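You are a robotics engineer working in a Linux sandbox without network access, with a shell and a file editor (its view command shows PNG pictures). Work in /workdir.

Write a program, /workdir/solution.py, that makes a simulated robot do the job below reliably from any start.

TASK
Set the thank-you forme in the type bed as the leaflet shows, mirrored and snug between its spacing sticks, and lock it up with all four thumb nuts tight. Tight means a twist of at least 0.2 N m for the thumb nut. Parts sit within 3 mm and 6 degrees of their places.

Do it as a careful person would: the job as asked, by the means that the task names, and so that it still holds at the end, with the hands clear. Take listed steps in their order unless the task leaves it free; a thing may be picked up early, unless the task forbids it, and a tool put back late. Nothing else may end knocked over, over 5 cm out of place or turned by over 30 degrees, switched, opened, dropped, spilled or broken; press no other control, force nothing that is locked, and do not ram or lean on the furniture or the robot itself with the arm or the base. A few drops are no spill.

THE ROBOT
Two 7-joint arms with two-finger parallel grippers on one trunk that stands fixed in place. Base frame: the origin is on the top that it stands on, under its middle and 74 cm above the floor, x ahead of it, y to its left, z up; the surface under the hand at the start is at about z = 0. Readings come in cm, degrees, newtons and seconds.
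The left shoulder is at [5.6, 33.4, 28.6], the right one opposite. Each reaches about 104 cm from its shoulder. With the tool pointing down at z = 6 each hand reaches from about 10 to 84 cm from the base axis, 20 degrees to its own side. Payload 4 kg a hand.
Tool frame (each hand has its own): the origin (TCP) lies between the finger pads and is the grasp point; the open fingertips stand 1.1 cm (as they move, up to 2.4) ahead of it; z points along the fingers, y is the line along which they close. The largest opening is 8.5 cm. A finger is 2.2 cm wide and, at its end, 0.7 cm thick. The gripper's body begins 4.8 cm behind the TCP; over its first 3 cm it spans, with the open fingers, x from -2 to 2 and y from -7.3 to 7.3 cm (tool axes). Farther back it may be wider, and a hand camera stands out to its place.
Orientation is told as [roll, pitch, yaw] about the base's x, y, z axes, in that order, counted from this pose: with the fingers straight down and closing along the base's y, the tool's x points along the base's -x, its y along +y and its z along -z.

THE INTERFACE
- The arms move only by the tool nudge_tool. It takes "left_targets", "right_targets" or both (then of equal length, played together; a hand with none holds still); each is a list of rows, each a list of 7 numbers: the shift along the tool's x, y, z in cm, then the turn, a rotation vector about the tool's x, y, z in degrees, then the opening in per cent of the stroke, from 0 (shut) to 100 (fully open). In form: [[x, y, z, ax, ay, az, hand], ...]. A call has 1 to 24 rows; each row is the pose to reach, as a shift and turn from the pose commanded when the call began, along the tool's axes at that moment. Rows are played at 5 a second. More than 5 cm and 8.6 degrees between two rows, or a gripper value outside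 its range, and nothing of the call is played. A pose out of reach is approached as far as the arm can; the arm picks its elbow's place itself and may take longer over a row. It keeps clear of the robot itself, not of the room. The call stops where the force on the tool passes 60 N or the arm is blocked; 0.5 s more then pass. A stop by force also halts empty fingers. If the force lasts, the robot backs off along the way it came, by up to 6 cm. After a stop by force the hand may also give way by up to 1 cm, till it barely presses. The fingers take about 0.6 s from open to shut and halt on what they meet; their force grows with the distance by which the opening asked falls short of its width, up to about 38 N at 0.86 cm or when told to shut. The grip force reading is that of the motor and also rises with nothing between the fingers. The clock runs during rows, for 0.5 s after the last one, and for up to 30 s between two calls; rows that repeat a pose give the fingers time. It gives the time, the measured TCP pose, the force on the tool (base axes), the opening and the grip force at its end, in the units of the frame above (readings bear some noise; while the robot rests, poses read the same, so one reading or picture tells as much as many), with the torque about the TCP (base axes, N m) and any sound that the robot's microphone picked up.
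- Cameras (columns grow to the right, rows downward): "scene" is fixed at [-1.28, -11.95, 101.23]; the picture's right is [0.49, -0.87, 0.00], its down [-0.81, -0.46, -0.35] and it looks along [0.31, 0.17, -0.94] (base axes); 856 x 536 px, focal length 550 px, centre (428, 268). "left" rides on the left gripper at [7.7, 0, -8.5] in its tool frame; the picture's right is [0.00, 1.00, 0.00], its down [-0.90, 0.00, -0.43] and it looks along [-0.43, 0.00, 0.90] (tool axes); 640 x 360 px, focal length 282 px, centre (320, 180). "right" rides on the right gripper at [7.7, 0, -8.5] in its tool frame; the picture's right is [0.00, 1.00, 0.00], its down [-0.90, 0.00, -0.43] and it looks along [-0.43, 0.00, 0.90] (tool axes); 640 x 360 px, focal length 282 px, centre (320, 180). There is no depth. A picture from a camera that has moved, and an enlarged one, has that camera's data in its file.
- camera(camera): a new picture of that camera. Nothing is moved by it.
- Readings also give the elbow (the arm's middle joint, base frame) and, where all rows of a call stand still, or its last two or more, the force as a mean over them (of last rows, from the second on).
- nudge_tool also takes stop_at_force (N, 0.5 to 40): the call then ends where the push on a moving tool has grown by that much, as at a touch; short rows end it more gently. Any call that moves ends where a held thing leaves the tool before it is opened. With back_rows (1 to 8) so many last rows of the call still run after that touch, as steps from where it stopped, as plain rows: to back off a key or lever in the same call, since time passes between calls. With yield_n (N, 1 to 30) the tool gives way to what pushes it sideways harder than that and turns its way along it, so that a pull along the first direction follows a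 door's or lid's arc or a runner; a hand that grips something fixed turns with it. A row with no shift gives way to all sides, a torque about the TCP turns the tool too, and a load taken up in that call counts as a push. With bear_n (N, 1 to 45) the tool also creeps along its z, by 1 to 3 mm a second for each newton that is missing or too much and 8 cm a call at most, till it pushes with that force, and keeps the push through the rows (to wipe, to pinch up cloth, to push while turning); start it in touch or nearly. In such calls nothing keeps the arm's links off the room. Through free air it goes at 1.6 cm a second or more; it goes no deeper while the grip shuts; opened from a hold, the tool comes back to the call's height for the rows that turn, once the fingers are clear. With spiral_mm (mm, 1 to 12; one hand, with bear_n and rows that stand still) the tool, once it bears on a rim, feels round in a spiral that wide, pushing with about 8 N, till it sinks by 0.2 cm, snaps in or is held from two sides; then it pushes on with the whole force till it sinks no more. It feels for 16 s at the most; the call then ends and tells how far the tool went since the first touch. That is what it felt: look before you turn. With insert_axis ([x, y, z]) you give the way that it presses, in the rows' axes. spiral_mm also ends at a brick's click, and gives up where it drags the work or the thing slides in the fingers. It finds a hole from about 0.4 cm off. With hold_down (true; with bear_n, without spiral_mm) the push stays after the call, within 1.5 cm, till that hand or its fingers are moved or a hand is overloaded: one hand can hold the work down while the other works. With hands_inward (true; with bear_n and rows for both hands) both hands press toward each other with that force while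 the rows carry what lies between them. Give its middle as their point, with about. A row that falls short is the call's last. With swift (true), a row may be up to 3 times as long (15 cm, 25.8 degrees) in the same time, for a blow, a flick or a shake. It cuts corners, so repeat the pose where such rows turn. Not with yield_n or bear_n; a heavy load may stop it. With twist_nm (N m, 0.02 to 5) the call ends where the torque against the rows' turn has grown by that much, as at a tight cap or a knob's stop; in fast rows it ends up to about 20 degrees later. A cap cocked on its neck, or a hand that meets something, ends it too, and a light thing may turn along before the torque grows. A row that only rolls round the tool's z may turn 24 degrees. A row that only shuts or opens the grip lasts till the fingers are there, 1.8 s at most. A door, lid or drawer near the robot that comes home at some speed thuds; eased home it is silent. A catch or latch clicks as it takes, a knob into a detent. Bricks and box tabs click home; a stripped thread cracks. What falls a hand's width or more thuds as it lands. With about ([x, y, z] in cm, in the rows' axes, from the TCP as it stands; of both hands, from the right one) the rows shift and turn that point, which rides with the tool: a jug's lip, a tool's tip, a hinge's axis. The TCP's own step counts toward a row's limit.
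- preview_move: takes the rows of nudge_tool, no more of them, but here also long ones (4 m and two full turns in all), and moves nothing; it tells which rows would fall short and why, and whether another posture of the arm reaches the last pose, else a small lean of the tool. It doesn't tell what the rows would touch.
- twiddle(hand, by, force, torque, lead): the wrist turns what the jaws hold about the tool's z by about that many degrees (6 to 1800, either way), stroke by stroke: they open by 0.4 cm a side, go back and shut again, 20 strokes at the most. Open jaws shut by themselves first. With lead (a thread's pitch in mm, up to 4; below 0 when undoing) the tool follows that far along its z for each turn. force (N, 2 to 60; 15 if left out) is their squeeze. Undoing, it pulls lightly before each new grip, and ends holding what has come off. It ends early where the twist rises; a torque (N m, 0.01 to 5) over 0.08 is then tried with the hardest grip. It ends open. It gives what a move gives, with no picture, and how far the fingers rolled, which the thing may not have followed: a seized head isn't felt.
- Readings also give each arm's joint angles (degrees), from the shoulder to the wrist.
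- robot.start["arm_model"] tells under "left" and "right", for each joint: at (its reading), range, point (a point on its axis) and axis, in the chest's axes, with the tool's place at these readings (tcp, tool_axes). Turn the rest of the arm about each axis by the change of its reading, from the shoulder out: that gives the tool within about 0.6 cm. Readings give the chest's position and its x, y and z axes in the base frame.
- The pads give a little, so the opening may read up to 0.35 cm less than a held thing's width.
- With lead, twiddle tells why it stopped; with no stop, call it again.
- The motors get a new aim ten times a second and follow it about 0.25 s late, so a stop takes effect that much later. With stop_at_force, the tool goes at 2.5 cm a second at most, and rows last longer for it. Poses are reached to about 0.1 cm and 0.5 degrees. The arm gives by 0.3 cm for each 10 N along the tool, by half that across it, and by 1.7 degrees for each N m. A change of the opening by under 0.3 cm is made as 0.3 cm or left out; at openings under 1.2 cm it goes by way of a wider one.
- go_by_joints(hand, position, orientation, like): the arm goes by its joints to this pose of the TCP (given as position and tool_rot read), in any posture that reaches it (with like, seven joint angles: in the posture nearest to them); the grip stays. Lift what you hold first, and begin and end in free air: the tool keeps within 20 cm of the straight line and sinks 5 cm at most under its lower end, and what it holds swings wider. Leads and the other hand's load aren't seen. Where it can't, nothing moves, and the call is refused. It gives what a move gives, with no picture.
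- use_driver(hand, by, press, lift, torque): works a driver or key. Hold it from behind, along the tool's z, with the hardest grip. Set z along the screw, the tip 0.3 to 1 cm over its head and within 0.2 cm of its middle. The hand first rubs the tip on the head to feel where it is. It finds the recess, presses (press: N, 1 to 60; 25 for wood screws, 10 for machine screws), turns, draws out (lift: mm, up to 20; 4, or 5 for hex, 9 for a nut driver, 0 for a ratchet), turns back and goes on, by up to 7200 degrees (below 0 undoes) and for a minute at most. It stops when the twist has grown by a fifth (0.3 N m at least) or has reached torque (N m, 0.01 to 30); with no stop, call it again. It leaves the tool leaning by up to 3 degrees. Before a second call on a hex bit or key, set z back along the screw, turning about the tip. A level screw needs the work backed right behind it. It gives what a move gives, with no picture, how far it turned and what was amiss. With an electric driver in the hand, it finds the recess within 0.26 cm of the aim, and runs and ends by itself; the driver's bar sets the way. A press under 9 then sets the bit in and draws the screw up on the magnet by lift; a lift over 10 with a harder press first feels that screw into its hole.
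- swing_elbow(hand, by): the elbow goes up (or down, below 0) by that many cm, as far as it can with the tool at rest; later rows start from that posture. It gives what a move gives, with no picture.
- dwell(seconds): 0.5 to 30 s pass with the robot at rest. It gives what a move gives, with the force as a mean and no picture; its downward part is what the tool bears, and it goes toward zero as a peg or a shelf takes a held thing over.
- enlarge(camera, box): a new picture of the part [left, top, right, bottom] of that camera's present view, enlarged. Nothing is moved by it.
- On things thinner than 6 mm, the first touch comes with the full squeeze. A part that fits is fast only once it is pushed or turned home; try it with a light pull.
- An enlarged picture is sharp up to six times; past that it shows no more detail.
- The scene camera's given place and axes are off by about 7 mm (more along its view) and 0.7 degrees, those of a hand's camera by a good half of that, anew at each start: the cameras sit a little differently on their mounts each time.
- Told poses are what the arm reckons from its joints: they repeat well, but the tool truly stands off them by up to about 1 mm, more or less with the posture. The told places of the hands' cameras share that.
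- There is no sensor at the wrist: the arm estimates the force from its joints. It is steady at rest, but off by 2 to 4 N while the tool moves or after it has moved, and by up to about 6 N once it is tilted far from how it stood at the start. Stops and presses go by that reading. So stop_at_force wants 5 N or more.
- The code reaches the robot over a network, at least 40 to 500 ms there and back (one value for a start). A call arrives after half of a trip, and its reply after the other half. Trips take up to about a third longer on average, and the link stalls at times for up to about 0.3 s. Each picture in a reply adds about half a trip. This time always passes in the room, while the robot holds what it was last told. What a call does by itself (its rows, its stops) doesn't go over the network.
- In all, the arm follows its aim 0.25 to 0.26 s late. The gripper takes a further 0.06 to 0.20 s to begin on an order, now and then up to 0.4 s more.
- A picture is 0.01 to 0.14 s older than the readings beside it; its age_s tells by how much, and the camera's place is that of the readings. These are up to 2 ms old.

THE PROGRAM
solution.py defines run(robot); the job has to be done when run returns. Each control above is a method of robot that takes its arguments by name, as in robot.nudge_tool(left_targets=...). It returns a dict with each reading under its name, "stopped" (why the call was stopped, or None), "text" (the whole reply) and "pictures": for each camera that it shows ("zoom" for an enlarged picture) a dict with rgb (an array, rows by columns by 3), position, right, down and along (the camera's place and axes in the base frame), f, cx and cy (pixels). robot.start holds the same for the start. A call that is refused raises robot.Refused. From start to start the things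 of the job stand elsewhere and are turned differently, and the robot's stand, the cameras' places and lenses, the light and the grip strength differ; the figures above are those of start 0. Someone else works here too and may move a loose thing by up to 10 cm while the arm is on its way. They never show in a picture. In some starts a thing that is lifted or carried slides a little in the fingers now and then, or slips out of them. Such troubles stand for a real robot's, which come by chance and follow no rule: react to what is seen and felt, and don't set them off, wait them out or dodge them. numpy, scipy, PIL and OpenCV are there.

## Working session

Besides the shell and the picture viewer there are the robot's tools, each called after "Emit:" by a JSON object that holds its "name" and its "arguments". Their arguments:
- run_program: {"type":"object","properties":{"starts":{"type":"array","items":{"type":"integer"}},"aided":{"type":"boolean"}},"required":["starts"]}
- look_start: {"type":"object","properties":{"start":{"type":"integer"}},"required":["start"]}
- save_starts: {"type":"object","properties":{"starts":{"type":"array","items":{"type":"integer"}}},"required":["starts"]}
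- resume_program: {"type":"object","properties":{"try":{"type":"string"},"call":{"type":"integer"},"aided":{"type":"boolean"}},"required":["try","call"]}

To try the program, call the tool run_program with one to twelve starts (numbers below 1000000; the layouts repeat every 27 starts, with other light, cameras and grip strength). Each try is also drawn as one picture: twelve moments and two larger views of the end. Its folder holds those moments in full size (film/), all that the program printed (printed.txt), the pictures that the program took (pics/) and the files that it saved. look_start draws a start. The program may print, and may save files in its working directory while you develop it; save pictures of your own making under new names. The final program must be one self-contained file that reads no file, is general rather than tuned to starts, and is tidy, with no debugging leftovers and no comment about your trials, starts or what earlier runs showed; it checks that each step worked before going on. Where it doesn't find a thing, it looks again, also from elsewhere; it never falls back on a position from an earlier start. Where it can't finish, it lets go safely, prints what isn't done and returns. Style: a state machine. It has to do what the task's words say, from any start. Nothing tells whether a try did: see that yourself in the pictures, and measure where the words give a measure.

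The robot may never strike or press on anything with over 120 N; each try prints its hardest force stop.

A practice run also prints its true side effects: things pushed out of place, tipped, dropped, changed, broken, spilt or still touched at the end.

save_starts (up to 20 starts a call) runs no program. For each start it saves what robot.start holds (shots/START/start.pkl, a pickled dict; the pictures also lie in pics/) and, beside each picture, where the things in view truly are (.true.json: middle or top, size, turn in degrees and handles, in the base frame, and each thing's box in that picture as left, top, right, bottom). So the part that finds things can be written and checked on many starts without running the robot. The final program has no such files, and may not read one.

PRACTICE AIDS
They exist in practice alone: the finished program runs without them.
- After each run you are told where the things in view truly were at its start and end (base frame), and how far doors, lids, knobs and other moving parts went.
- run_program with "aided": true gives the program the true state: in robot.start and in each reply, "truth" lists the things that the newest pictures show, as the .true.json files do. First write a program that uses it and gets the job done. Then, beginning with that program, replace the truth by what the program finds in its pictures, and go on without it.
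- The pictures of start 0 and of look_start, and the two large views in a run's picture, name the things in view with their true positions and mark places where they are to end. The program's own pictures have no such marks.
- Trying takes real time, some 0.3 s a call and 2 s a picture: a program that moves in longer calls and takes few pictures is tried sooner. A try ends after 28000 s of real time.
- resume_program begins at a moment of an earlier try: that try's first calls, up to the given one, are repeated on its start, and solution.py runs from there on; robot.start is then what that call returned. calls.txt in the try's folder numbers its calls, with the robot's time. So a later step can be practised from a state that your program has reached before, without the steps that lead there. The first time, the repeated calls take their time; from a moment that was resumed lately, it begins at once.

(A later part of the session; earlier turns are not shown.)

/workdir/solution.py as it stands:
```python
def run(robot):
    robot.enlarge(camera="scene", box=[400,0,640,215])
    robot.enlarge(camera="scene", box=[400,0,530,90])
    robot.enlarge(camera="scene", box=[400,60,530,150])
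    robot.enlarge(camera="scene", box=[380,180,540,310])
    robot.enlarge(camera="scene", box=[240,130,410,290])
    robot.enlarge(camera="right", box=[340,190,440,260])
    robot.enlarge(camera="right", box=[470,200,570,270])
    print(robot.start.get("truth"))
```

```bash
cd /workdir; python3 -c "
import pickle
for s in range(20):
    d=pickle.load(open(f'shots/{s}/start.pkl','rb'))
    m=d['arm_model']
    print(s,d['chest position'],d['chest axes'][0],m['left']['point'][0],m['right']['point'][0],d['left_position'],d['left_tool_rot'],d['right_position'],d['right_tool_rot'],d['pictures']['scene']['position'],[p['f'] for p in d['pictures'].values()])
for s in range(0,20,3):
    d=pickle.load(open(f'shots/{s}/start.pkl','rb'))
    print(d['left_joint angles'],d['right_joint angles'])
"; python3 -c "
from PIL import Image
for i in range(1,8): print(Image.open(f'/workdir/runs/002_start0/pics/00{i}_zoom.png').size)"
```

```text
0 [-0.0, 0.01, 28.57] [1.0, 0.0004, 0.0] [6.0, 33.0, -12.83] [6.0, -33.0, -12.83] [45.51, 29.76, 24.17] [0.0, -0.1, 0.0] [44.2, -12.7, 31.32] [0.0, 0.0, -0.1] [ -1.28 -11.95 101.23] [549.5, 281.7, 281.7]
1 [0.01, -0.0, 28.6] [1.0, 0.0, 0.0] [6.0, 33.0, -12.83] [6.0, -33.0, -12.83] [45.9, 47.09, 25.06] [0.1, -0.1, -0.1] [37.5, 2.86, 27.14] [0.0, 0.0, 0.0] [-57.33  -5.93  91.88] [736.3, 281.7, 281.7]
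2 [-0.01, 0.0, 28.58] [1.0, -0.0002, 0.0] [6.0, 33.0, -12.83] [6.0, -33.0, -12.83] [39.84, 48.45, 29.36] [0.0, 0.0, 0.0] [37.11, 6.2, 33.58] [0.0, 0.0, 0.0] [-41.51   1.63  80.74] [559.0, 281.7, 281.7]
3 [-0.0, 0.02, 28.57] [1.0, -0.0002, 0.0] [6.0, 33.0, -12.83] [6.0, -33.0, -12.83] [45.66, 58.33, 26.0] [0.0, 0.0, -0.1] [37.14, 5.73, 26.99] [0.0, 0.0, 0.1] [51.46 98.46 91.2 ] [650.0, 281.7, 281.7]
4 [-0.01, 0.01, 28.57] [1.0, 0.0004, 0.0] [6.0, 33.0, -12.83] [6.0, -33.0, -12.83] [42.92, 16.45, 34.04] [0.0, 0.0, 0.0] [49.17, -23.29, 30.4] [0.1, -0.1, -0.1] [-49.76  83.36  90.59] [736.3, 281.7, 281.7]
5 [-0.0, 0.01, 28.58] [1.0, 0.0, 0.0] [6.0, 33.0, -12.83] [6.0, -33.0, -12.83] [49.24, 57.26, 25.25] [0.0, 0.0, 0.0] [37.63, 0.76, 29.32] [0.0, 0.0, 0.0] [ 40.88 119.3  120.97] [736.3, 281.7, 281.7]
6 [-0.01, 0.0, 28.58] [1.0, 0.0, 0.0] [6.0, 33.0, -12.83] [6.0, -33.0, -12.83] [44.4, 60.76, 25.18] [0.0, 0.0, 0.0] [37.54, 1.99, 28.25] [0.0, 0.0, 0.0] [-47.18 -15.27 102.19] [736.3, 281.7, 281.7]
7 [-0.0, -0.01, 28.58] [1.0, -0.0002, 0.0] [6.0, 33.0, -12.83] [6.0, -33.0, -12.83] [35.68, 52.96, 34.35] [0.0, -0.1, 0.0] [36.96, 7.21, 34.53] [0.0, -0.1, 0.1] [72.64 76.85 92.86] [551.0, 281.7, 281.7]
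8 [-0.01, 0.02, 28.58] [1.0, 0.0004, 0.0] [6.0, 33.0, -12.83] [6.0, -33.0, -12.83] [36.58, 8.77, 34.02] [0.0, 0.0, 0.0] [47.34, -26.67, 29.28] [0.0, -0.1, 0.0] [-16.35 -68.77 120.64] [736.3, 281.7, 281.7]
9 [0.02, -0.0, 28.57] [1.0, -0.0002, 0.0] [6.0, 33.0, -12.83] [6.0, -33.0, -12.83] [42.44, 46.13, 33.88] [0.0, -0.1, 0.0] [37.24, 5.44, 32.25] [0.0, 0.0, 0.0] [ 80.13 101.69  59.8 ] [632.6, 281.7, 281.7]
10 [-0.01, 0.01, 28.59] [1.0, -0.0002, 0.0] [6.0, 33.0, -12.83] [6.0, -33.0, -12.83] [46.65, 60.12, 25.37] [0.0, -0.1, 0.0] [37.19, 5.42, 27.27] [0.1, 0.0, 0.0] [ 77.34 131.09 104.06] [736.3, 281.7, 281.7]
11 [-0.01, -0.0, 28.61] [1.0, -0.0002, 0.0] [6.0, 33.0, -12.83] [6.0, -33.0, -12.83] [50.02, 56.23, 25.5] [0.0, 0.0, 0.0] [37.14, 5.95, 26.78] [0.0, 0.1, 0.0] [ 57.4  114.59 106.24] [736.3, 281.7, 281.7]
12 [0.01, 0.01, 28.6] [1.0, -0.0002, 0.0] [6.0, 33.0, -12.83] [6.0, -33.0, -12.83] [49.93, 52.03, 27.15] [0.0, 0.0, 0.0] [37.5, 3.19, 28.87] [0.0, 0.0, 0.0] [ 41.53 106.15  68.21] [677.7, 281.7, 281.7]
13 [-0.0, -0.01, 28.59] [1.0, 0.0004, 0.0] [6.0, 33.0, -12.83] [6.0, -33.0, -12.83] [43.82, 14.05, 30.32] [0.0, -0.1, 0.0] [48.59, -24.35, 32.9] [0.0, -0.1, 0.0] [  1.69 -18.1  102.27] [480.1, 281.7, 281.7]
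14 [-0.02, 0.0, 28.58] [1.0, -0.0002, 0.0] [6.0, 33.0, -12.83] [6.0, -33.0, -12.83] [42.67, 45.92, 25.17] [-0.1, 0.1, 0.1] [37.51, 2.9, 32.46] [0.1, 0.0, 0.0] [ 69.93 107.75  51.62] [629.6, 281.7, 281.7]
15 [0.0, -0.0, 28.58] [1.0, -0.0002, 0.0] [6.0, 33.0, -12.83] [6.0, -33.0, -12.83] [44.32, 55.51, 24.3] [0.0, -0.1, -0.2] [37.56, 1.69, 31.99] [0.0, 0.0, 0.0] [ 47.45 170.17 115.25] [736.3, 281.7, 281.7]
16 [-0.0, -0.0, 28.59] [1.0, 0.0, 0.0] [6.0, 33.0, -12.83] [6.0, -33.0, -12.83] [40.49, 21.86, 29.63] [0.0, -0.1, 0.1] [44.0, -13.47, 26.04] [0.0, 0.0, 0.0] [  7.21  -9.9  103.19] [544.9, 281.7, 281.7]
17 [-0.01, -0.02, 28.57] [1.0, 0.0004, 0.0] [6.0, 33.0, -12.83] [6.0, -33.0, -12.83] [43.65, 14.39, 30.19] [0.0, 0.0, 0.1] [48.91, -23.67, 32.22] [0.0, 0.0, 0.0] [-12.53   6.85 107.26] [736.3, 281.7, 281.7]
18 [0.01, 0.0, 28.58] [1.0, 0.0, 0.0] [6.0, 33.0, -12.83] [6.0, -33.0, -12.83] [41.81, 19.1, 26.77] [0.0, 0.0, 0.0] [43.19, -15.84, 33.52] [0.0, -0.1, 0.0] [ 11.25 -81.08  73.35] [577.0, 281.7, 281.7]
19 [0.0, 0.01, 28.58] [1.0, 0.0, 0.0] [6.0, 33.0, -12.83] [6.0, -33.0, -12.83] [48.46, 24.65, 28.91] [0.0, 0.0, 0.1] [44.11, -13.01, 28.39] [0.0, 0.0, 0.0] [  6.49  -1.89 113.49] [529.2, 281.7, 281.7]
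[-43.5, 37.7, -79.0, 99.0, 38.2, 76.0, 136.7] [1.6, 21.5, -38.4, 83.6, 13.4, 79.5, 139.5]
[-15.9, 25.1, 25.6, 85.1, -11.1, 72.3, -137.2] [52.1, 27.3, 1.6, 77.5, -0.8, 75.2, 129.8]
[-19.5, 25.8, 25.2, 85.4, -11.3, 71.3, -133.8] [47.9, 23.4, 0.2, 81.3, -0.1, 75.4, 132.3]
[10.3, 11.4, 37.8, 89.9, -7.0, 81.1, -152.0] [50.7, 25.8, -0.2, 70.2, 0.1, 84.0, 129.1]
[5.5, 29.3, 47.3, 82.4, -21.6, 77.7, -137.3] [49.0, 24.3, 0.3, 78.7, -0.1, 76.9, 131.3]
[-10.0, 22.8, 29.6, 92.5, -12.0, 67.7, -137.6] [48.4, 22.1, 1.4, 76.4, -0.5, 81.6, 132.9]
[-6.0, 15.9, -34.6, 98.5, 9.7, 68.5, 148.9] [-7.0, 18.6, -44.2, 84.5, 13.0, 82.1, 142.5]
(856, 536)
(856, 536)
(856, 536)
(856, 536)
(856, 536)
(640, 360)
(640, 360)
```

View /workdir/runs/002_start0/pics/001_zoom.png

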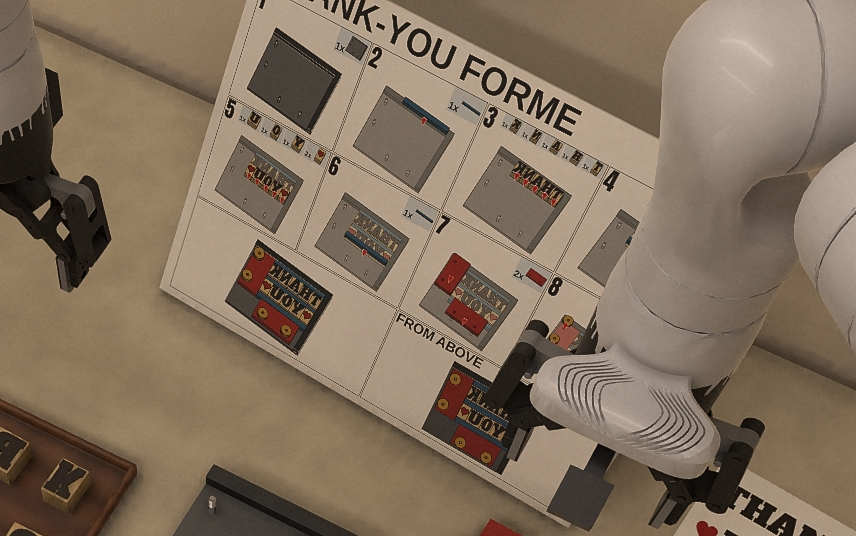

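View /workdir/runs/002_start0/pics/006_zoom.png

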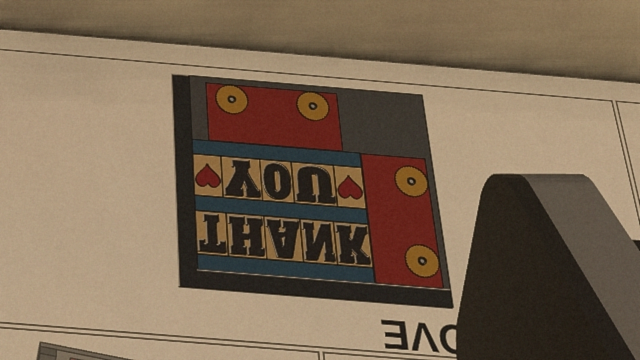

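View /workdir/runs/002_start0/film.png

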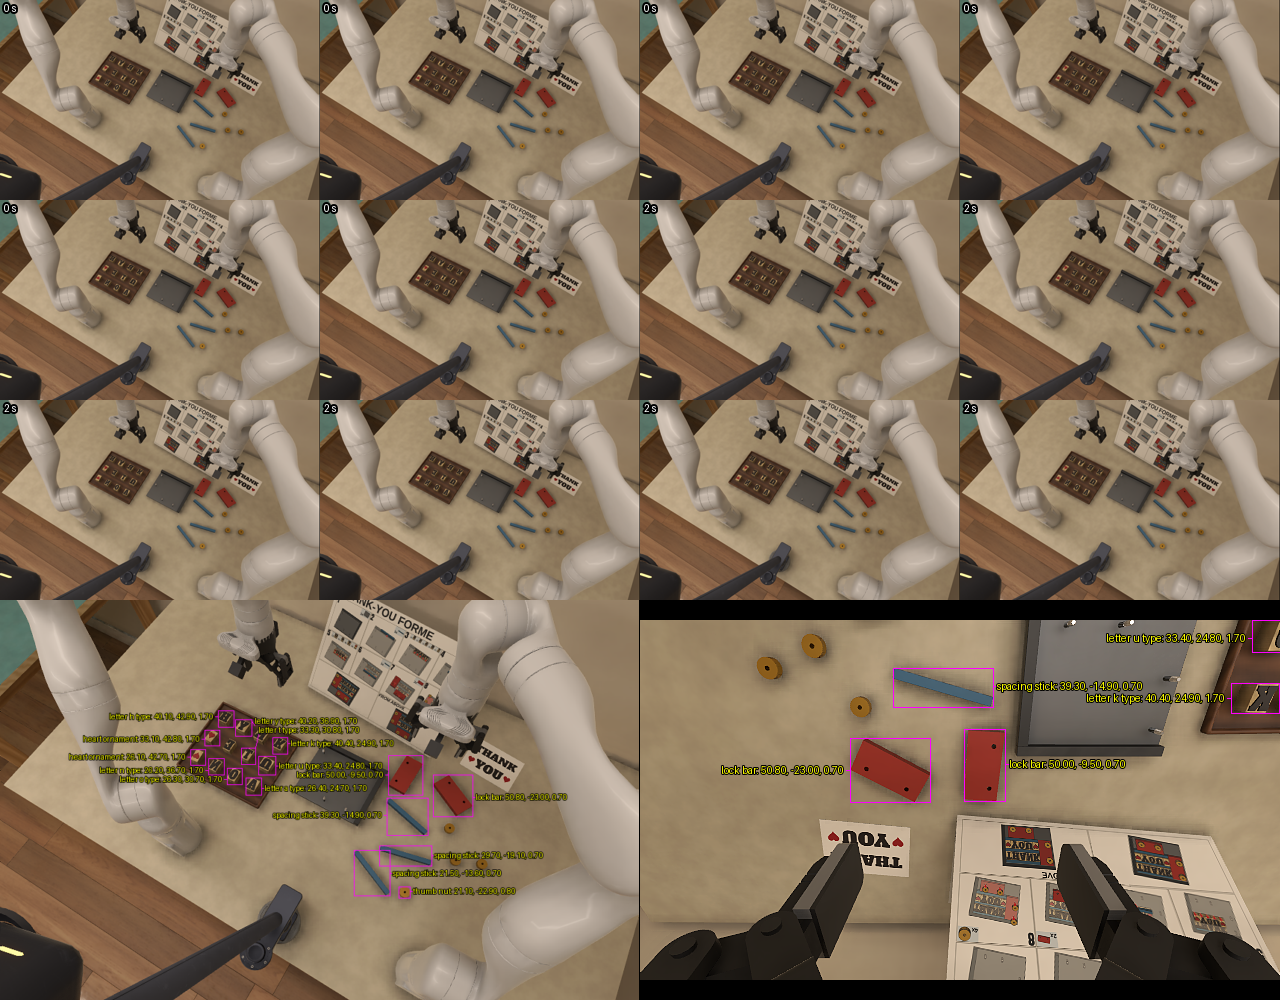

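```bash
cd /workdir; mkdir -p dev; cat > dev/lib0.py <<'E'
import numpy as np, pickle, time, cv2
from scipy.spatial.transform import Rotation as Rot
R0=np.diag([-1.,1,-1])
def ori(yaw,pitch=0,roll=0):
    return Rot.from_euler('xyz',[roll,pitch,yaw],degrees=True).as_matrix()@R0
class Rig:
    def __init__(s,robot):
        s.r=robot; s.last=robot.start; s.open={'left':100,'right':100}; s.log=[]
    def pose(s,h):
        r,p,y=s.last[h+'_tool_rot']
        return np.array(s.last[h+'_position'],float),ori(y,p,r)
    def go(s,h,p=None,R=None,op=None,step=4.5,**kw):
        while True:
            p0,Ra=s.pose(h)
            if p is None: p=p0
            if R is None: R=Ra
            if op is not None: s.open[h]=op
            d=Ra.T@(np.array(p,float)-p0); w=Rot.from_matrix(Ra.T@R).as_rotvec(degrees=True)
            n=int(max(1,np.ceil(np.linalg.norm(d)/step),np.ceil(np.linalg.norm(w)/8.4)))
            rows=[[*(d*k/n),*(w*k/n),s.open[h]] for k in range(1,min(n,24)+1)]
            t=time.time()
            s.last=s.r.nudge_tool(**{h+'_targets':[[float(v) for v in r] for r in rows]},**kw)
            print(h,'go',np.round(p,2),'->',s.last[h+'_position'],s.last[h+'_tool_rot'],'F',s.last[h+'_wrist_force'],'gap',s.last[h+'_finger_gap'],s.last[h+'_joint angles'],s.last['stopped'],'t',s.last['clock'],round(time.time()-t,1))
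            if n<=24 or s.last['stopped']: return s.last
    def shot(s,h,tag,box=None):
        t=time.time()
        r=s.r.camera(camera=h) if box is None else s.r.enlarge(camera=h,box=box)
        pic=list(r['pictures'].values())[0]
        s.log.append(dict(tag=tag,hand=h,pic=pic,pose=s.pose(h) if h!='scene' else None,truth=r.get('truth'),gap=s.last.get(h+'_finger_gap'),q=s.last.get(h+'_joint angles')))
        print('shot',tag,round(time.time()-t,1))
        return r
    def save(s):
        pickle.dump(s.log,open('log.pkl','wb'))
E
cat dev/lib0.py > solution.py; cat >> solution.py <<'E'
def run(robot):
    g=Rig(robot)
    r=g.go('right',[40,-30,25])
    print(r.keys(), r['pictures'].keys()); print(r['text'])
    g.go('left',[48,10,24],ori(0,-20))
    r=g.shot('left','leaf'); print(r.keys(),r['text'],r['truth'])
    for x in (120,320):
        for y in (40,130,220):
            g.shot('left','leaf',[x,y,x+200,y+112])
    g.go('left',[36,6,14],ori(0))
    r=g.shot('left','bed'); print(r['truth'])
    g.shot('left','bed',[160,20,480,200])
    g.go('left',[34,6,7],ori(0))
    r=g.shot('left','bed'); print(r['truth'])
    g.go('left',[38,8,9],ori(90))
    r=g.shot('left','bed'); print(r['truth'])
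    g.go('left',[32,33,14],ori(0))
    r=g.shot('left','case'); print(r['truth'])
    g.go('right',[38,-28,8],ori(0))
    r=g.shot('right','nuts'); print(r['truth'])
    r=robot.preview_move(right_targets=[[0,0,0,0,0,170,100],[0,90,0,0,0,170,100]]); print(r)
    g.save()
E
```

```text
(no output)
```

Emit:
{"name": "run_program", "arguments": {"starts": [0], "aided": true}}

```text
start 0: the program ran to its end; ended at 17 s after 21 calls; force stops 0; side effects: none; picture: runs/003_start0/film.png
truly, at the start (base frame, cm): spacing stick middle [21.5, -13.6, 0.7], turned -115.0 degrees; letter t type middle [33.3, 30.8, 1.7], turned -89.0 degrees; letter h type middle [40.1, 42.9, 1.7], turned 91.0 degrees; letter a type middle [26.4, 24.7, 1.7], turned -86.0 degrees; letter n type middle [26.2, 36.7, 1.7], turned -89.0 degrees; letter k type middle [40.4, 24.9, 1.7], turned 89.0 degrees; spacing stick middle [29.7, -19.1, 0.7], turned -78.0 degrees; heart ornament middle [33.1, 42.8, 1.7], turned -93.0 degrees; letter y type middle [40.2, 36.9, 1.7], turned -89.0 degrees; letter o type middle [26.3, 30.7, 1.7], turned -87.0 degrees; letter u type middle [33.4, 24.8, 1.7], turned 91.0 degrees; heart ornament middle [26.1, 42.7, 1.7], turned 95.0 degrees; spacing stick middle [39.3, -14.9, 0.7], turned -105.0 degrees; lock bar middle [50.0, -9.5, 0.7], turned 177.0 degrees; lock bar middle [50.8, -23.0, 0.7], turned 60.0 degrees; thumb nut middle [21.1, -22.9, 0.8], turned -74.0 degrees
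truly, at the end (base frame, cm): spacing stick middle [21.5, -13.6, 0.7], turned -115.0 degrees; letter t type middle [33.3, 30.8, 1.7], turned -89.0 degrees; letter h type middle [40.1, 42.9, 1.7], turned 91.0 degrees; letter a type middle [26.4, 24.7, 1.7], turned -86.0 degrees; letter n type middle [26.2, 36.7, 1.7], turned -89.0 degrees; letter k type middle [40.4, 24.9, 1.7], turned 89.0 degrees; spacing stick middle [29.7, -19.1, 0.7], turned -78.0 degrees; heart ornament middle [33.1, 42.8, 1.7], turned -93.0 degrees; letter y type middle [40.2, 36.9, 1.7], turned -89.0 degrees; letter o type middle [26.3, 30.7, 1.7], turned -87.0 degrees; letter u type middle [33.4, 24.8, 1.7], turned 91.0 degrees; heart ornament middle [26.1, 42.7, 1.7], turned 95.0 degrees; spacing stick middle [39.3, -14.9, 0.7], turned -105.0 degrees; lock bar middle [50.0, -9.5, 0.7], turned 177.0 degrees; lock bar middle [50.8, -23.0, 0.7], turned 60.0 degrees; thumb nut middle [21.1, -22.9, 0.8], turned -74.0 degrees
0, 1.6]}]
{'stopped': None, 'text': 'right hand would fall short: row 2 (row 2: the arm would meet the other arm; short by 35.5 cm and 0.0 degrees; no clear posture reaches the last pose from here)', 'right hand would fall short': 'row 2 (row 2: the arm would meet the other arm; short by 35.5 cm and 0.0 degrees; no clear posture reaches the last pose from here)', 'truth': [{'name': 'spacing stick', 'centre': [21.5, -13.6, 0.7], 'size': [13.0, 1.2, 1.4], 'yaw': -115.0, 'tilt': 0, 'foot_top_z': [0.0, 1.4]}, {'name': 'letter t type', 'centre': [33.3, 30.8, 1.7], 'size': [2.3, 3.4, 2.3], 'yaw': -89.0, 'tilt': 0, 'foot_top_z': [0.5, 2.8]}, {'name': 'letter h type', 'centre': [40.1, 42.9, 1.7], 'size': [2.8, 3.4, 2.3], 'yaw': 91.0, 'tilt': 0, 'foot_top_z': [0.5, 2.8]}, {'name': 'letter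 a type', 'centre': [26.4, 24.7, 1.7], 'size': [2.7, 3.4, 2.3], 'yaw': -86.0, 'tilt': 0, 'foot_top_z': [0.5, 2.8]}, {'name': 'letter n type', 'centre': [26.2, 36.7, 1.7], 'size': [2.5, 3.4, 2.3], 'yaw': -89.0, 'tilt': 0, 'foot_top_z': [0.5, 2.8]}, {'name': 'letter k type', 'centre': [40.4, 24.9, 1.7], 'size': [2.6, 3.4, 2.3], 'yaw': 89.0, 'tilt': 0, 'foot_top_z': [0.5, 2.8]}, {'name': 'spacing stick', 'centre': [29.7, -19.1, 0.7], 'size': [13.0, 1.2, 1.4], 'yaw': -78.0, 'tilt': 0, 'foot_top_z': [0.0, 1.4]}, {'name': 'heart ornament', 'centre': [33.1, 42.8, 1.7], 'size': [2.2, 3.4, 2.3], 'yaw': -93.0, 'tilt': 0, 'foot_top_z': [0.5, 2.8]}, {'name': 'letter y type', 'centre': [40.2, 36.9, 1.7], 'size': [3.0, 3.4, 2.3], 'yaw': -89.0, 'tilt': 0, 'foot_top_z': [0.5, 2.8]}, {'name': 'letter o type', 'centre': [26.3, 30.7, 1.7], 'size': [2.4, 3.4, 2.3], 'yaw': -87.0, 'tilt': 0, 'foot_top_z': [0.5, 2.8]}, {'name': 'letter u type', 'centre': [33.4, 24.8, 1.7], 'size': [3.2, 3.4, 2.3], 'yaw': 91.0, 'tilt': 0, 'foot_top_z': [0.5, 2.8]}, {'name': 'heart ornament', 'centre': [26.1, 42.7, 1.7], 'size': [2.2, 3.4, 2.3], 'yaw': 95.0, 'tilt': 0, 'foot_top_z': [0.5, 2.8]}, {'name': 'spacing stick', 'centre': [39.3, -14.9, 0.7], 'size': [13.0, 1.2, 1.4], 'yaw': -105.0, 'tilt': 0, 'foot_top_z': [0.0, 1.4]}, {'name': 'lock bar', 'centre': [50.0, -9.5, 0.7], 'size': [10.4, 5.0, 1.3], 'yaw': 177.0, 'tilt': 0, 'foot_top_z': [0.0, 1.3]}, {'name': 'lock bar', 'centre': [50.8, -23.0, 0.7], 'size': [10.4, 5.0, 1.3], 'yaw': 60.0, 'tilt': 0, 'foot_top_z': [0.0, 1.3]}, {'name': 'thumb nut', 'centre': [21.1, -22.9, 0.8], 'size': [2.5, 2.5, 1.6], 'yaw': -74.0, 'tilt': 0, 'foot_top_z': [0.0, 1.6]}], 'pictures': {}}
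```

```bash
cd /workdir; cut -c1-260 runs/003_start0/printed.txt; ls runs/003_start0 runs/003_start0/pics | tr '\n' ' '; python3 -c "
import pickle
for l in pickle.load(open('runs/003_start0/log.pkl','rb')): print(l['tag'],[t['name'] for t in l['truth']])"
```

```text
right go [ 40 -30  25] -> [39.97, -30.08, 24.98] [0.2, 0.0, 0.0] F [-1.0, 0.5, -0.3] gap 8.5 [-25.2, 11.0, -35.0, 107.8, 6.8, 63.3, 167.6] None t 1.6 0.8
dict_keys(['stopped', 'text', 'clock', 'left_position', 'left_tool_rot', 'left_wrist_force', 'left_moment', 'left_finger_gap', 'left_gripper_force', 'left_joint angles', 'left_elbow', 'right_position', 'right_tool_rot', 'right_wrist_force', 'right_moment', 'ri
clock: 1.6
left_position: [45.51, 29.75, 24.16]
left_tool_rot: [-0.1, -0.1, 0.0]
left_wrist_force: [0.0, 0.1, 0.0]
left_moment: [-0.01, -0.01, 0.01]
left_finger_gap: 8.5
left_gripper_force: 0.1
left_joint angles: [-43.6, 37.7, -79.0, 99.0, 38.2, 76.0, 136.7]
left_elbow: [23.61, 51.2, 62.3]
right_position: [39.97, -30.08, 24.98]
right_tool_rot: [0.2, 0.0, 0.0]
right_wrist_force: [-1.0, 0.5, -0.3]
right_moment: [-0.18, 0.08, -0.21]
right_finger_gap: 8.5
right_gripper_force: 0.1
right_joint angles: [-25.2, 11.0, -35.0, 107.8, 6.8, 63.3, 167.6]
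right_elbow: [12.63, -36.9, 69.99]
right joints allow a turn about the tool's z of: [350.0, -10.0]
chest position: [-0.0, 0.01, 28.57]
chest axes: [[1.0, -0.0001, 0.0], [0.0001, 1.0, 0.0], [0.0, 0.0, 1.0]]
left go [48 10 24] -> [48.04, 9.92, 23.99] [0.4, -19.9, 0.0] F [1.1, 0.4, 0.6] gap 8.5 [-7.7, 30.9, -65.7, 102.1, 51.7, 61.4, 103.3] None t 3.3 0.8
shot leaf 0.4
dict_keys(['stopped', 'text', 'taken', 'truth', 'pictures']) taken [{'name': 'spacing stick', 'centre': [21.5, -13.6, 0.7], 'size': [13.0, 1.2, 1.4], 'yaw': -115.0, 'tilt': 0, 'foot_top_z': [0.0, 1.4]}, {'name': 'letter t type', 'centre': [33.3, 30.8, 1.7], 's
shot leaf 0.4
shot leaf 0.4
shot leaf 0.4
shot leaf 0.5
shot leaf 0.4
shot leaf 0.4
left go [36  6 14] -> [35.95, 6.06, 14.02] [-0.3, -0.1, -0.1] F [0.8, 0.5, 0.4] gap 8.5 [0.6, 42.0, -65.0, 107.9, 44.5, 59.9, 95.6] None t 6.8 0.9
shot bed 0.5
[{'name': 'spacing stick', 'centre': [21.5, -13.6, 0.7], 'size': [13.0, 1.2, 1.4], 'yaw': -115.0, 'tilt': 0, 'foot_top_z': [0.0, 1.4]}, {'name': 'letter t type', 'centre': [33.3, 30.8, 1.7], 'size': [2.3, 3.4, 2.3], 'yaw': -89.0, 'tilt': 0, 'foot_top_z': [0.5,
shot bed 0.4
left go [34  6  7] -> [33.95, 6.0, 6.93] [-0.1, 0.0, 0.0] F [0.3, -1.1, 1.6] gap 8.5 [6.8, 46.6, -56.9, 114.7, 53.0, 49.5, 86.0] None t 8.6 0.6
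shot bed 0.5
[{'name': 'spacing stick', 'centre': [21.5, -13.6, 0.7], 'size': [13.0, 1.2, 1.4], 'yaw': -115.0, 'tilt': 0, 'foot_top_z': [0.0, 1.4]}, {'name': 'letter t type', 'centre': [33.3, 30.8, 1.7], 'size': [2.3, 3.4, 2.3], 'yaw': -89.0, 'tilt': 0, 'foot_top_z': [0.5,
left go [38  8  9] -> [38.08, 7.93, 9.07] [0.0, 0.0, 90.1] F [-0.6, -0.3, 1.1] gap 8.5 [12.3, 36.5, -37.1, 110.5, 31.5, 43.4, 22.2] None t 11.7 1.5
shot bed 0.5
[{'name': 'spacing stick', 'centre': [21.5, -13.6, 0.7], 'size': [13.0, 1.2, 1.4], 'yaw': -115.0, 'tilt': 0, 'foot_top_z': [0.0, 1.4]}, {'name': 'letter t type', 'centre': [33.3, 30.8, 1.7], 'size': [2.3, 3.4, 2.3], 'yaw': -89.0, 'tilt': 0, 'foot_top_z': [0.5,
left go [32 33 14] -> [32.06, 33.09, 14.0] [-0.2, -0.3, -0.4] F [1.8, -1.8, 0.5] gap 8.5 [-59.3, 34.3, -82.3, 131.9, 44.8, 52.3, 127.9] None t 14.9 1.4
shot case 0.5
[{'name': 'spacing stick', 'centre': [21.5, -13.6, 0.7], 'size': [13.0, 1.2, 1.4], 'yaw': -115.0, 'tilt': 0, 'foot_top_z': [0.0, 1.4]}, {'name': 'letter t type', 'centre': [33.3, 30.8, 1.7], 'size': [2.3, 3.4, 2.3], 'yaw': -89.0, 'tilt': 0, 'foot_top_z': [0.5,
right go [ 38 -28   8] -> [38.09, -27.94, 8.02] [0.0, 0.1, 0.0] F [-0.9, 0.5, 1.5] gap 8.5 [-11.4, 27.9, -26.5, 126.3, 24.2, 30.7, 146.5] None t 16.6 0.8
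shot nuts 0.5
[{'name': 'spacing stick', 'centre': [21.5, -13.6, 0.7], 'size': [13.0, 1.2, 1.4], 'yaw': -115.0, 'tilt': 0, 'foot_top_z': [0.0, 1.4]}, {'name': 'letter t type', 'centre': [33.3, 30.8, 1.7], 'size': [2.3, 3.4, 2.3], 'yaw': -89.0, 'tilt': 0, 'foot_top_z': [0.5,
{'stopped': None, 'text': 'right hand would fall short: row 2 (row 2: the arm would meet the other arm; short by 35.5 cm and 0.0 degrees; no clear posture reaches the last pose from here)', 'right hand would fall short': 'row 2 (row 2: the arm would meet the o
runs/003_start0: calls.txt film film.png log.pkl pics printed.txt solution.py  runs/003_start0/pics: 000_left.json 000_left.png 000_right.json 000_right.png 000_scene.json 000_scene.png 003_left.json 003_left.png 004_zoom.json 004_zoom.png 005_zoom.json 005_zoom.png 006_zoom.json 006_zoom.png 007_zoom.json 007_zoom.png 008_zoom.json 008_zoom.png 009_zoom.json 009_zoom.png 012_left.json 012_left.png 013_zoom.json 013_zoom.png 015_left.json 015_left.png 018_left.json 018_left.png 020_left.json 020_left.png 022_right.json 022_right.png leaf ['spacing stick', 'letter t type', 'letter h type', 'letter a type', 'letter n type', 'letter k type', 'spacing stick', 'heart ornament', 'letter y type', 'letter o type', 'letter u type', 'heart ornament', 'spacing stick', 'lock bar', 'lock bar', 'thumb nut']
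leaf ['spacing stick', 'letter t type', 'letter h type', 'letter a type', 'letter n type', 'letter k type', 'spacing stick', 'heart ornament', 'letter y type', 'letter o type', 'letter u type', 'heart ornament', 'spacing stick', 'lock bar', 'lock bar', 'thumb nut']
leaf ['spacing stick', 'letter t type', 'letter h type', 'letter a type', 'letter n type', 'letter k type', 'spacing stick', 'heart ornament', 'letter y type', 'letter o type', 'letter u type', 'heart ornament', 'spacing stick', 'lock bar', 'lock bar', 'thumb nut']
leaf ['spacing stick', 'letter t type', 'letter h type', 'letter a type', 'letter n type', 'letter k type', 'spacing stick', 'heart ornament', 'letter y type', 'letter o type', 'letter u type', 'heart ornament', 'spacing stick', 'lock bar', 'lock bar', 'thumb nut']
leaf ['spacing stick', 'letter t type', 'letter h type', 'letter a type', 'letter n type', 'letter k type', 'spacing stick', 'heart ornament', 'letter y type', 'letter o type', 'letter u type', 'heart ornament', 'spacing stick', 'lock bar', 'lock bar', 'thumb nut']
leaf ['spacing stick', 'letter t type', 'letter h type', 'letter a type', 'letter n type', 'letter k type', 'spacing stick', 'heart ornament', 'letter y type', 'letter o type', 'letter u type', 'heart ornament', 'spacing stick', 'lock bar', 'lock bar', 'thumb nut']
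leaf ['spacing stick', 'letter t type', 'letter h type', 'letter a type', 'letter n type', 'letter k type', 'spacing stick', 'heart ornament', 'letter y type', 'letter o type', 'letter u type', 'heart ornament', 'spacing stick', 'lock bar', 'lock bar', 'thumb nut']
bed ['spacing stick', 'letter t type', 'letter h type', 'letter a type', 'letter n type', 'letter k type', 'spacing stick', 'heart ornament', 'letter y type', 'letter o type', 'letter u type', 'heart ornament', 'spacing stick', 'lock bar', 'lock bar', 'thumb nut']
bed ['spacing stick', 'letter t type', 'letter h type', 'letter a type', 'letter n type', 'letter k type', 'spacing stick', 'heart ornament', 'letter y type', 'letter o type', 'letter u type', 'heart ornament', 'spacing stick', 'lock bar', 'lock bar', 'thumb nut']
bed ['spacing stick', 'letter t type', 'letter h type', 'letter a type', 'letter n type', 'letter k type', 'spacing stick', 'heart ornament', 'letter y type', 'letter o type', 'letter u type', 'heart ornament', 'spacing stick', 'lock bar', 'lock bar', 'thumb nut']
bed ['spacing stick', 'letter t type', 'letter h type', 'letter a type', 'letter n type', 'letter k type', 'spacing stick', 'heart ornament', 'letter y type', 'letter o type', 'letter u type', 'heart ornament', 'spacing stick', 'lock bar', 'lock bar', 'thumb nut']
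case ['spacing stick', 'letter t type', 'letter h type', 'letter a type', 'letter n type', 'letter k type', 'spacing stick', 'heart ornament', 'letter y type', 'letter o type', 'letter u type', 'heart ornament', 'spacing stick', 'lock bar', 'lock bar', 'thumb nut']
nuts ['spacing stick', 'letter t type', 'letter h type', 'letter a type', 'letter n type', 'letter k type', 'spacing stick', 'heart ornament', 'letter y type', 'letter o type', 'letter u type', 'heart ornament', 'spacing stick', 'lock bar', 'lock bar', 'thumb nut']
```

```bash
cd /workdir; cat > dev/mont.py <<'E'
import sys
from PIL import Image
def mont(files,out,cols=2,rot=False,scale=1):
    ims=[Image.open(f).convert('RGB') if isinstance(f,str) else Image.fromarray(f) for f in files]
    if rot: ims=[i.rotate(180) for i in ims]
    w=max(i.width for i in ims);h=max(i.height for i in ims)
    W=Image.new('RGB',(w*cols,h*((len(ims)+cols-1)//cols)))
    for k,i in enumerate(ims): W.paste(i,((k%cols)*w,(k//cols)*h))
    if scale!=1: W=W.resize((int(W.width*scale),int(W.height*scale)),Image.LANCZOS)
    W.save(out,quality=90)
if __name__=='__main__':
    mont(sys.argv[4:],sys.argv[1],int(sys.argv[2]),scale=float(sys.argv[3]))
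E
cd runs/003_start0/pics; python3 -c "
import sys; sys.path.insert(0,'/workdir/dev')
from mont import mont
mont([f'00{i}_zoom.png' for i in (9,6,8,5,7,4)],'/workdir/v/a.jpg',rot=True)
mont(['012_left.png','013_zoom.png','015_left.png','018_left.png','020_left.png','022_right.png'],'/workdir/v/b.jpg')"
```

```text
(no output)
```

View /workdir/v/a.jpg

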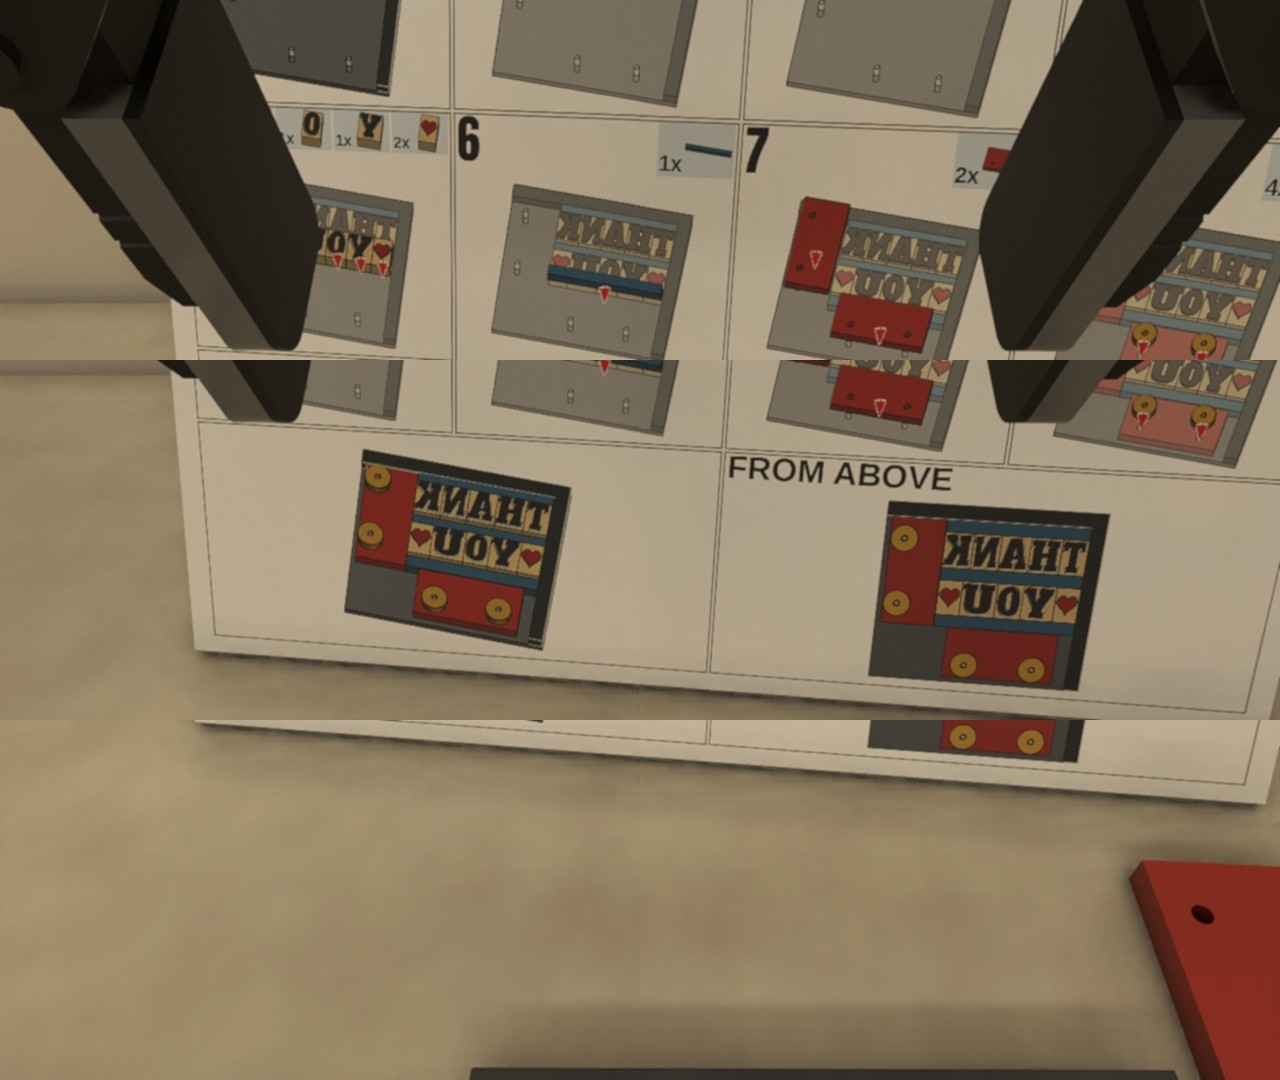

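View /workdir/v/b.jpg

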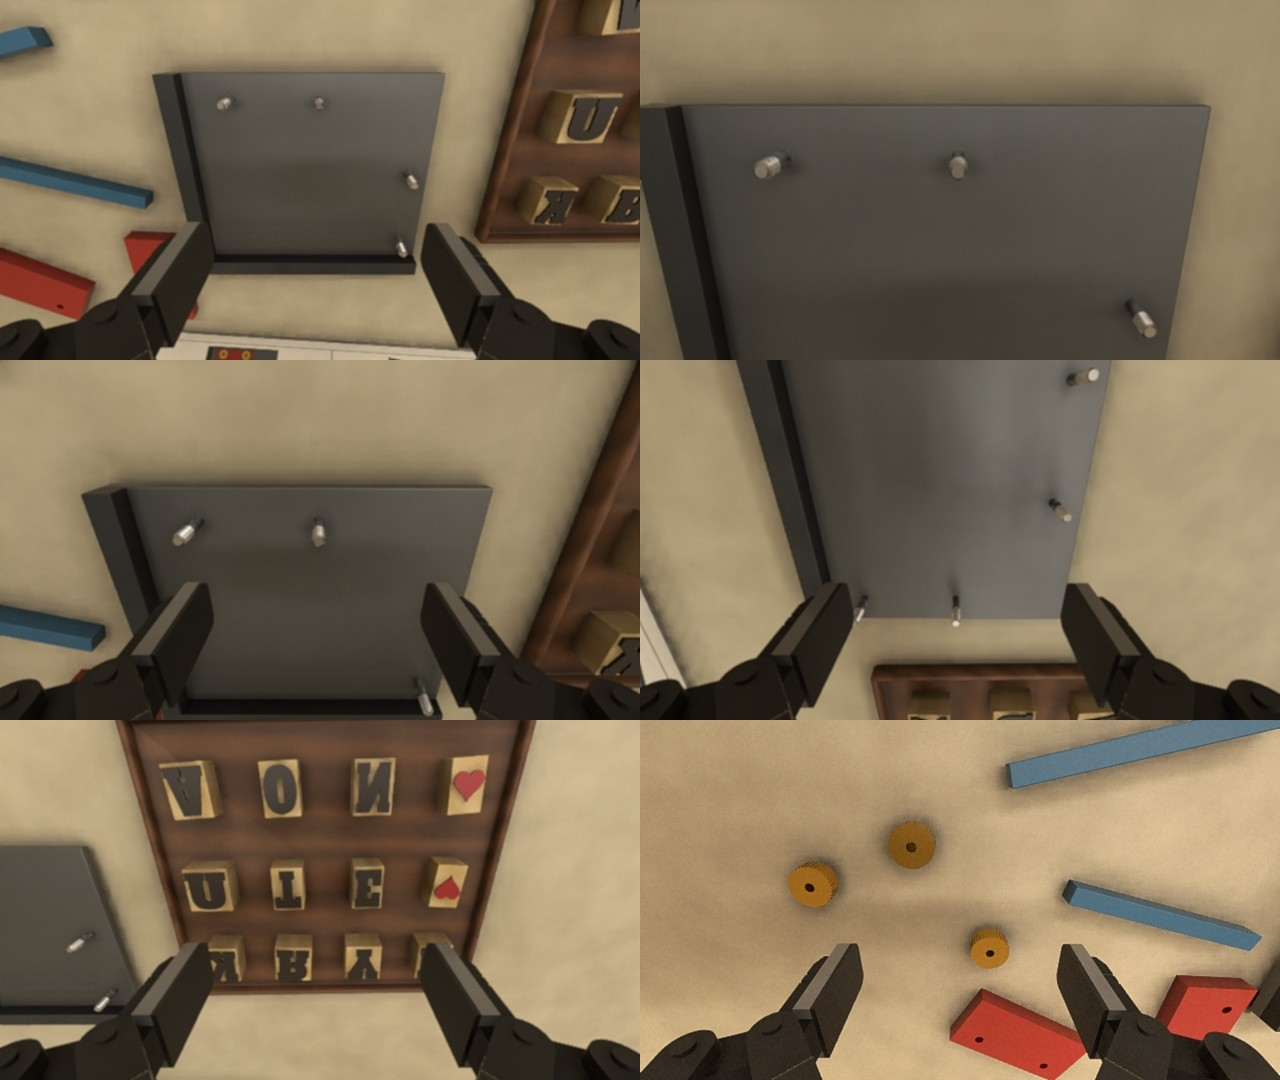

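```bash
cd /workdir; cat shots/*/pics/*.true.json | grep -o '"name": "[a-z ]*"' | sort | uniq -c; cat >> dev/lib0.py <<'E'
CAMP=np.array([7.7,0,-8.5]); CAMR=np.array([[0,1,0],[-0.9026,0,-0.4305],[-0.4305,0,0.9026]]).T
def aim(pt,R,dist):
    return np.array(pt,float)-R@(CAMP+CAMR[:,2]*dist)
def zoom(g,h,tag,pt,half):
    p,R=g.pose(h); c=CAMR.T@(R.T@(np.array(pt)-p)-CAMP)
    u,v=320+281.7*c[0]/c[2],180+281.7*c[1]/c[2]; hh=max(30,281.7*half/c[2]); w=hh*16/9
    u=np.clip(u,w,640-w); v=np.clip(v,hh,360-hh)
    return g.shot(h,tag,[int(u-w),int(v-hh),int(u+w),int(v+hh)])
E
cat dev/lib0.py > solution.py; cat >> solution.py <<'E'
def run(robot):
    g=Rig(robot)
    T=robot.start['truth']
    g.go('right',[35,-35,25])
    B=[38.5,5,1]
    for yaw,pitch,roll,d in [(0,0,0,26),(0,20,0,26),(45,0,0,26),(90,0,0,26),(135,0,0,26),(180,0,0,26),(225,0,0,26),(270,0,0,26),(180,0,0,36),(90,0,20,30),(0,-25,0,30)]:
        R=ori(yaw,pitch,roll); p=aim(np.array(B)-R[:,0]*4*np.array([1,1,0]),R,d)
        g.go('left',p,R); g.go('left',p,R); g.shot('left','bed'); zoom(g,'left','bedz',B,10)
    for st,yaw in [([32.5,6,2],0),([32.5,-1,2],0),([38,13.3,2],90),([44.8,13.3,2],90)]:
        R=ori(yaw,-30); p=aim(st,R,20)
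        g.go('left',p,R); g.go('left',p,R); zoom(g,'left','stud',st,2.2)
    g.go('left',[33,20,14],ori(0))
    for t in T+[dict(name='e',centre=[33.2,36.8,1.7]),dict(name='r',centre=[40.3,30.9,1.7])]:
        if t['centre'][1]>20:
            c=np.array(t['centre']); c[2]=2.8
            p=c+[7.7,0,6]
            g.go('left',p,ori(0)); g.go('left',p,ori(0)); zoom(g,'left',t['name'],c,2.1)
    for yaw in (0,90,180,270):
        c=[40.1,42.9,1.9];R=ori(yaw,-20); p=aim(c,R,20)
        g.go('left',p,R); g.go('left',p,R); zoom(g,'left','hside',c,2.8)
    g.go('left',[35,35,25],ori(180))
    for t in T:
        if t['centre'][1]<0:
            c=np.array(t['centre'])
            for yaw in (0,90):
                R=ori(yaw); p=aim(c,R,20)
                g.go('right',p,R); g.go('right',p,R); zoom(g,'right',t['name'],c,2.2 if 'nut' in t['name'] else 7.5)
    c=[21.1,-22.9,0.8];R=ori(180,-30); p=aim(c,R,20)
    g.go('right',p,R); g.go('right',p,R); zoom(g,'right','nutside',c,2.2)
    for yaw,pitch,roll,d in [(180,0,0,26),(270,0,0,26),(135,0,0,26),(90,0,0,26),(45,0,0,26),(0,0,0,26),(0,20,0,26),(0,-25,0,30)]:
        R=ori(yaw,pitch,roll); p=aim(np.array(B)-R[:,0]*4*np.array([1,1,0]),R,d)
        g.go('right',p,R); g.go('right',p,R); g.shot('right','bed'); zoom(g,'right','bedz',B,10)
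    g.save()
E
```

```text
    120 "name": "heart ornament"
     57 "name": "letter a type"
     60 "name": "letter h type"
     60 "name": "letter k type"
     60 "name": "letter n type"
     60 "name": "letter o type"
     60 "name": "letter t type"
     60 "name": "letter u type"
     60 "name": "letter y type"
    120 "name": "lock bar"
    180 "name": "spacing stick"
     63 "name": "thumb nut"
```

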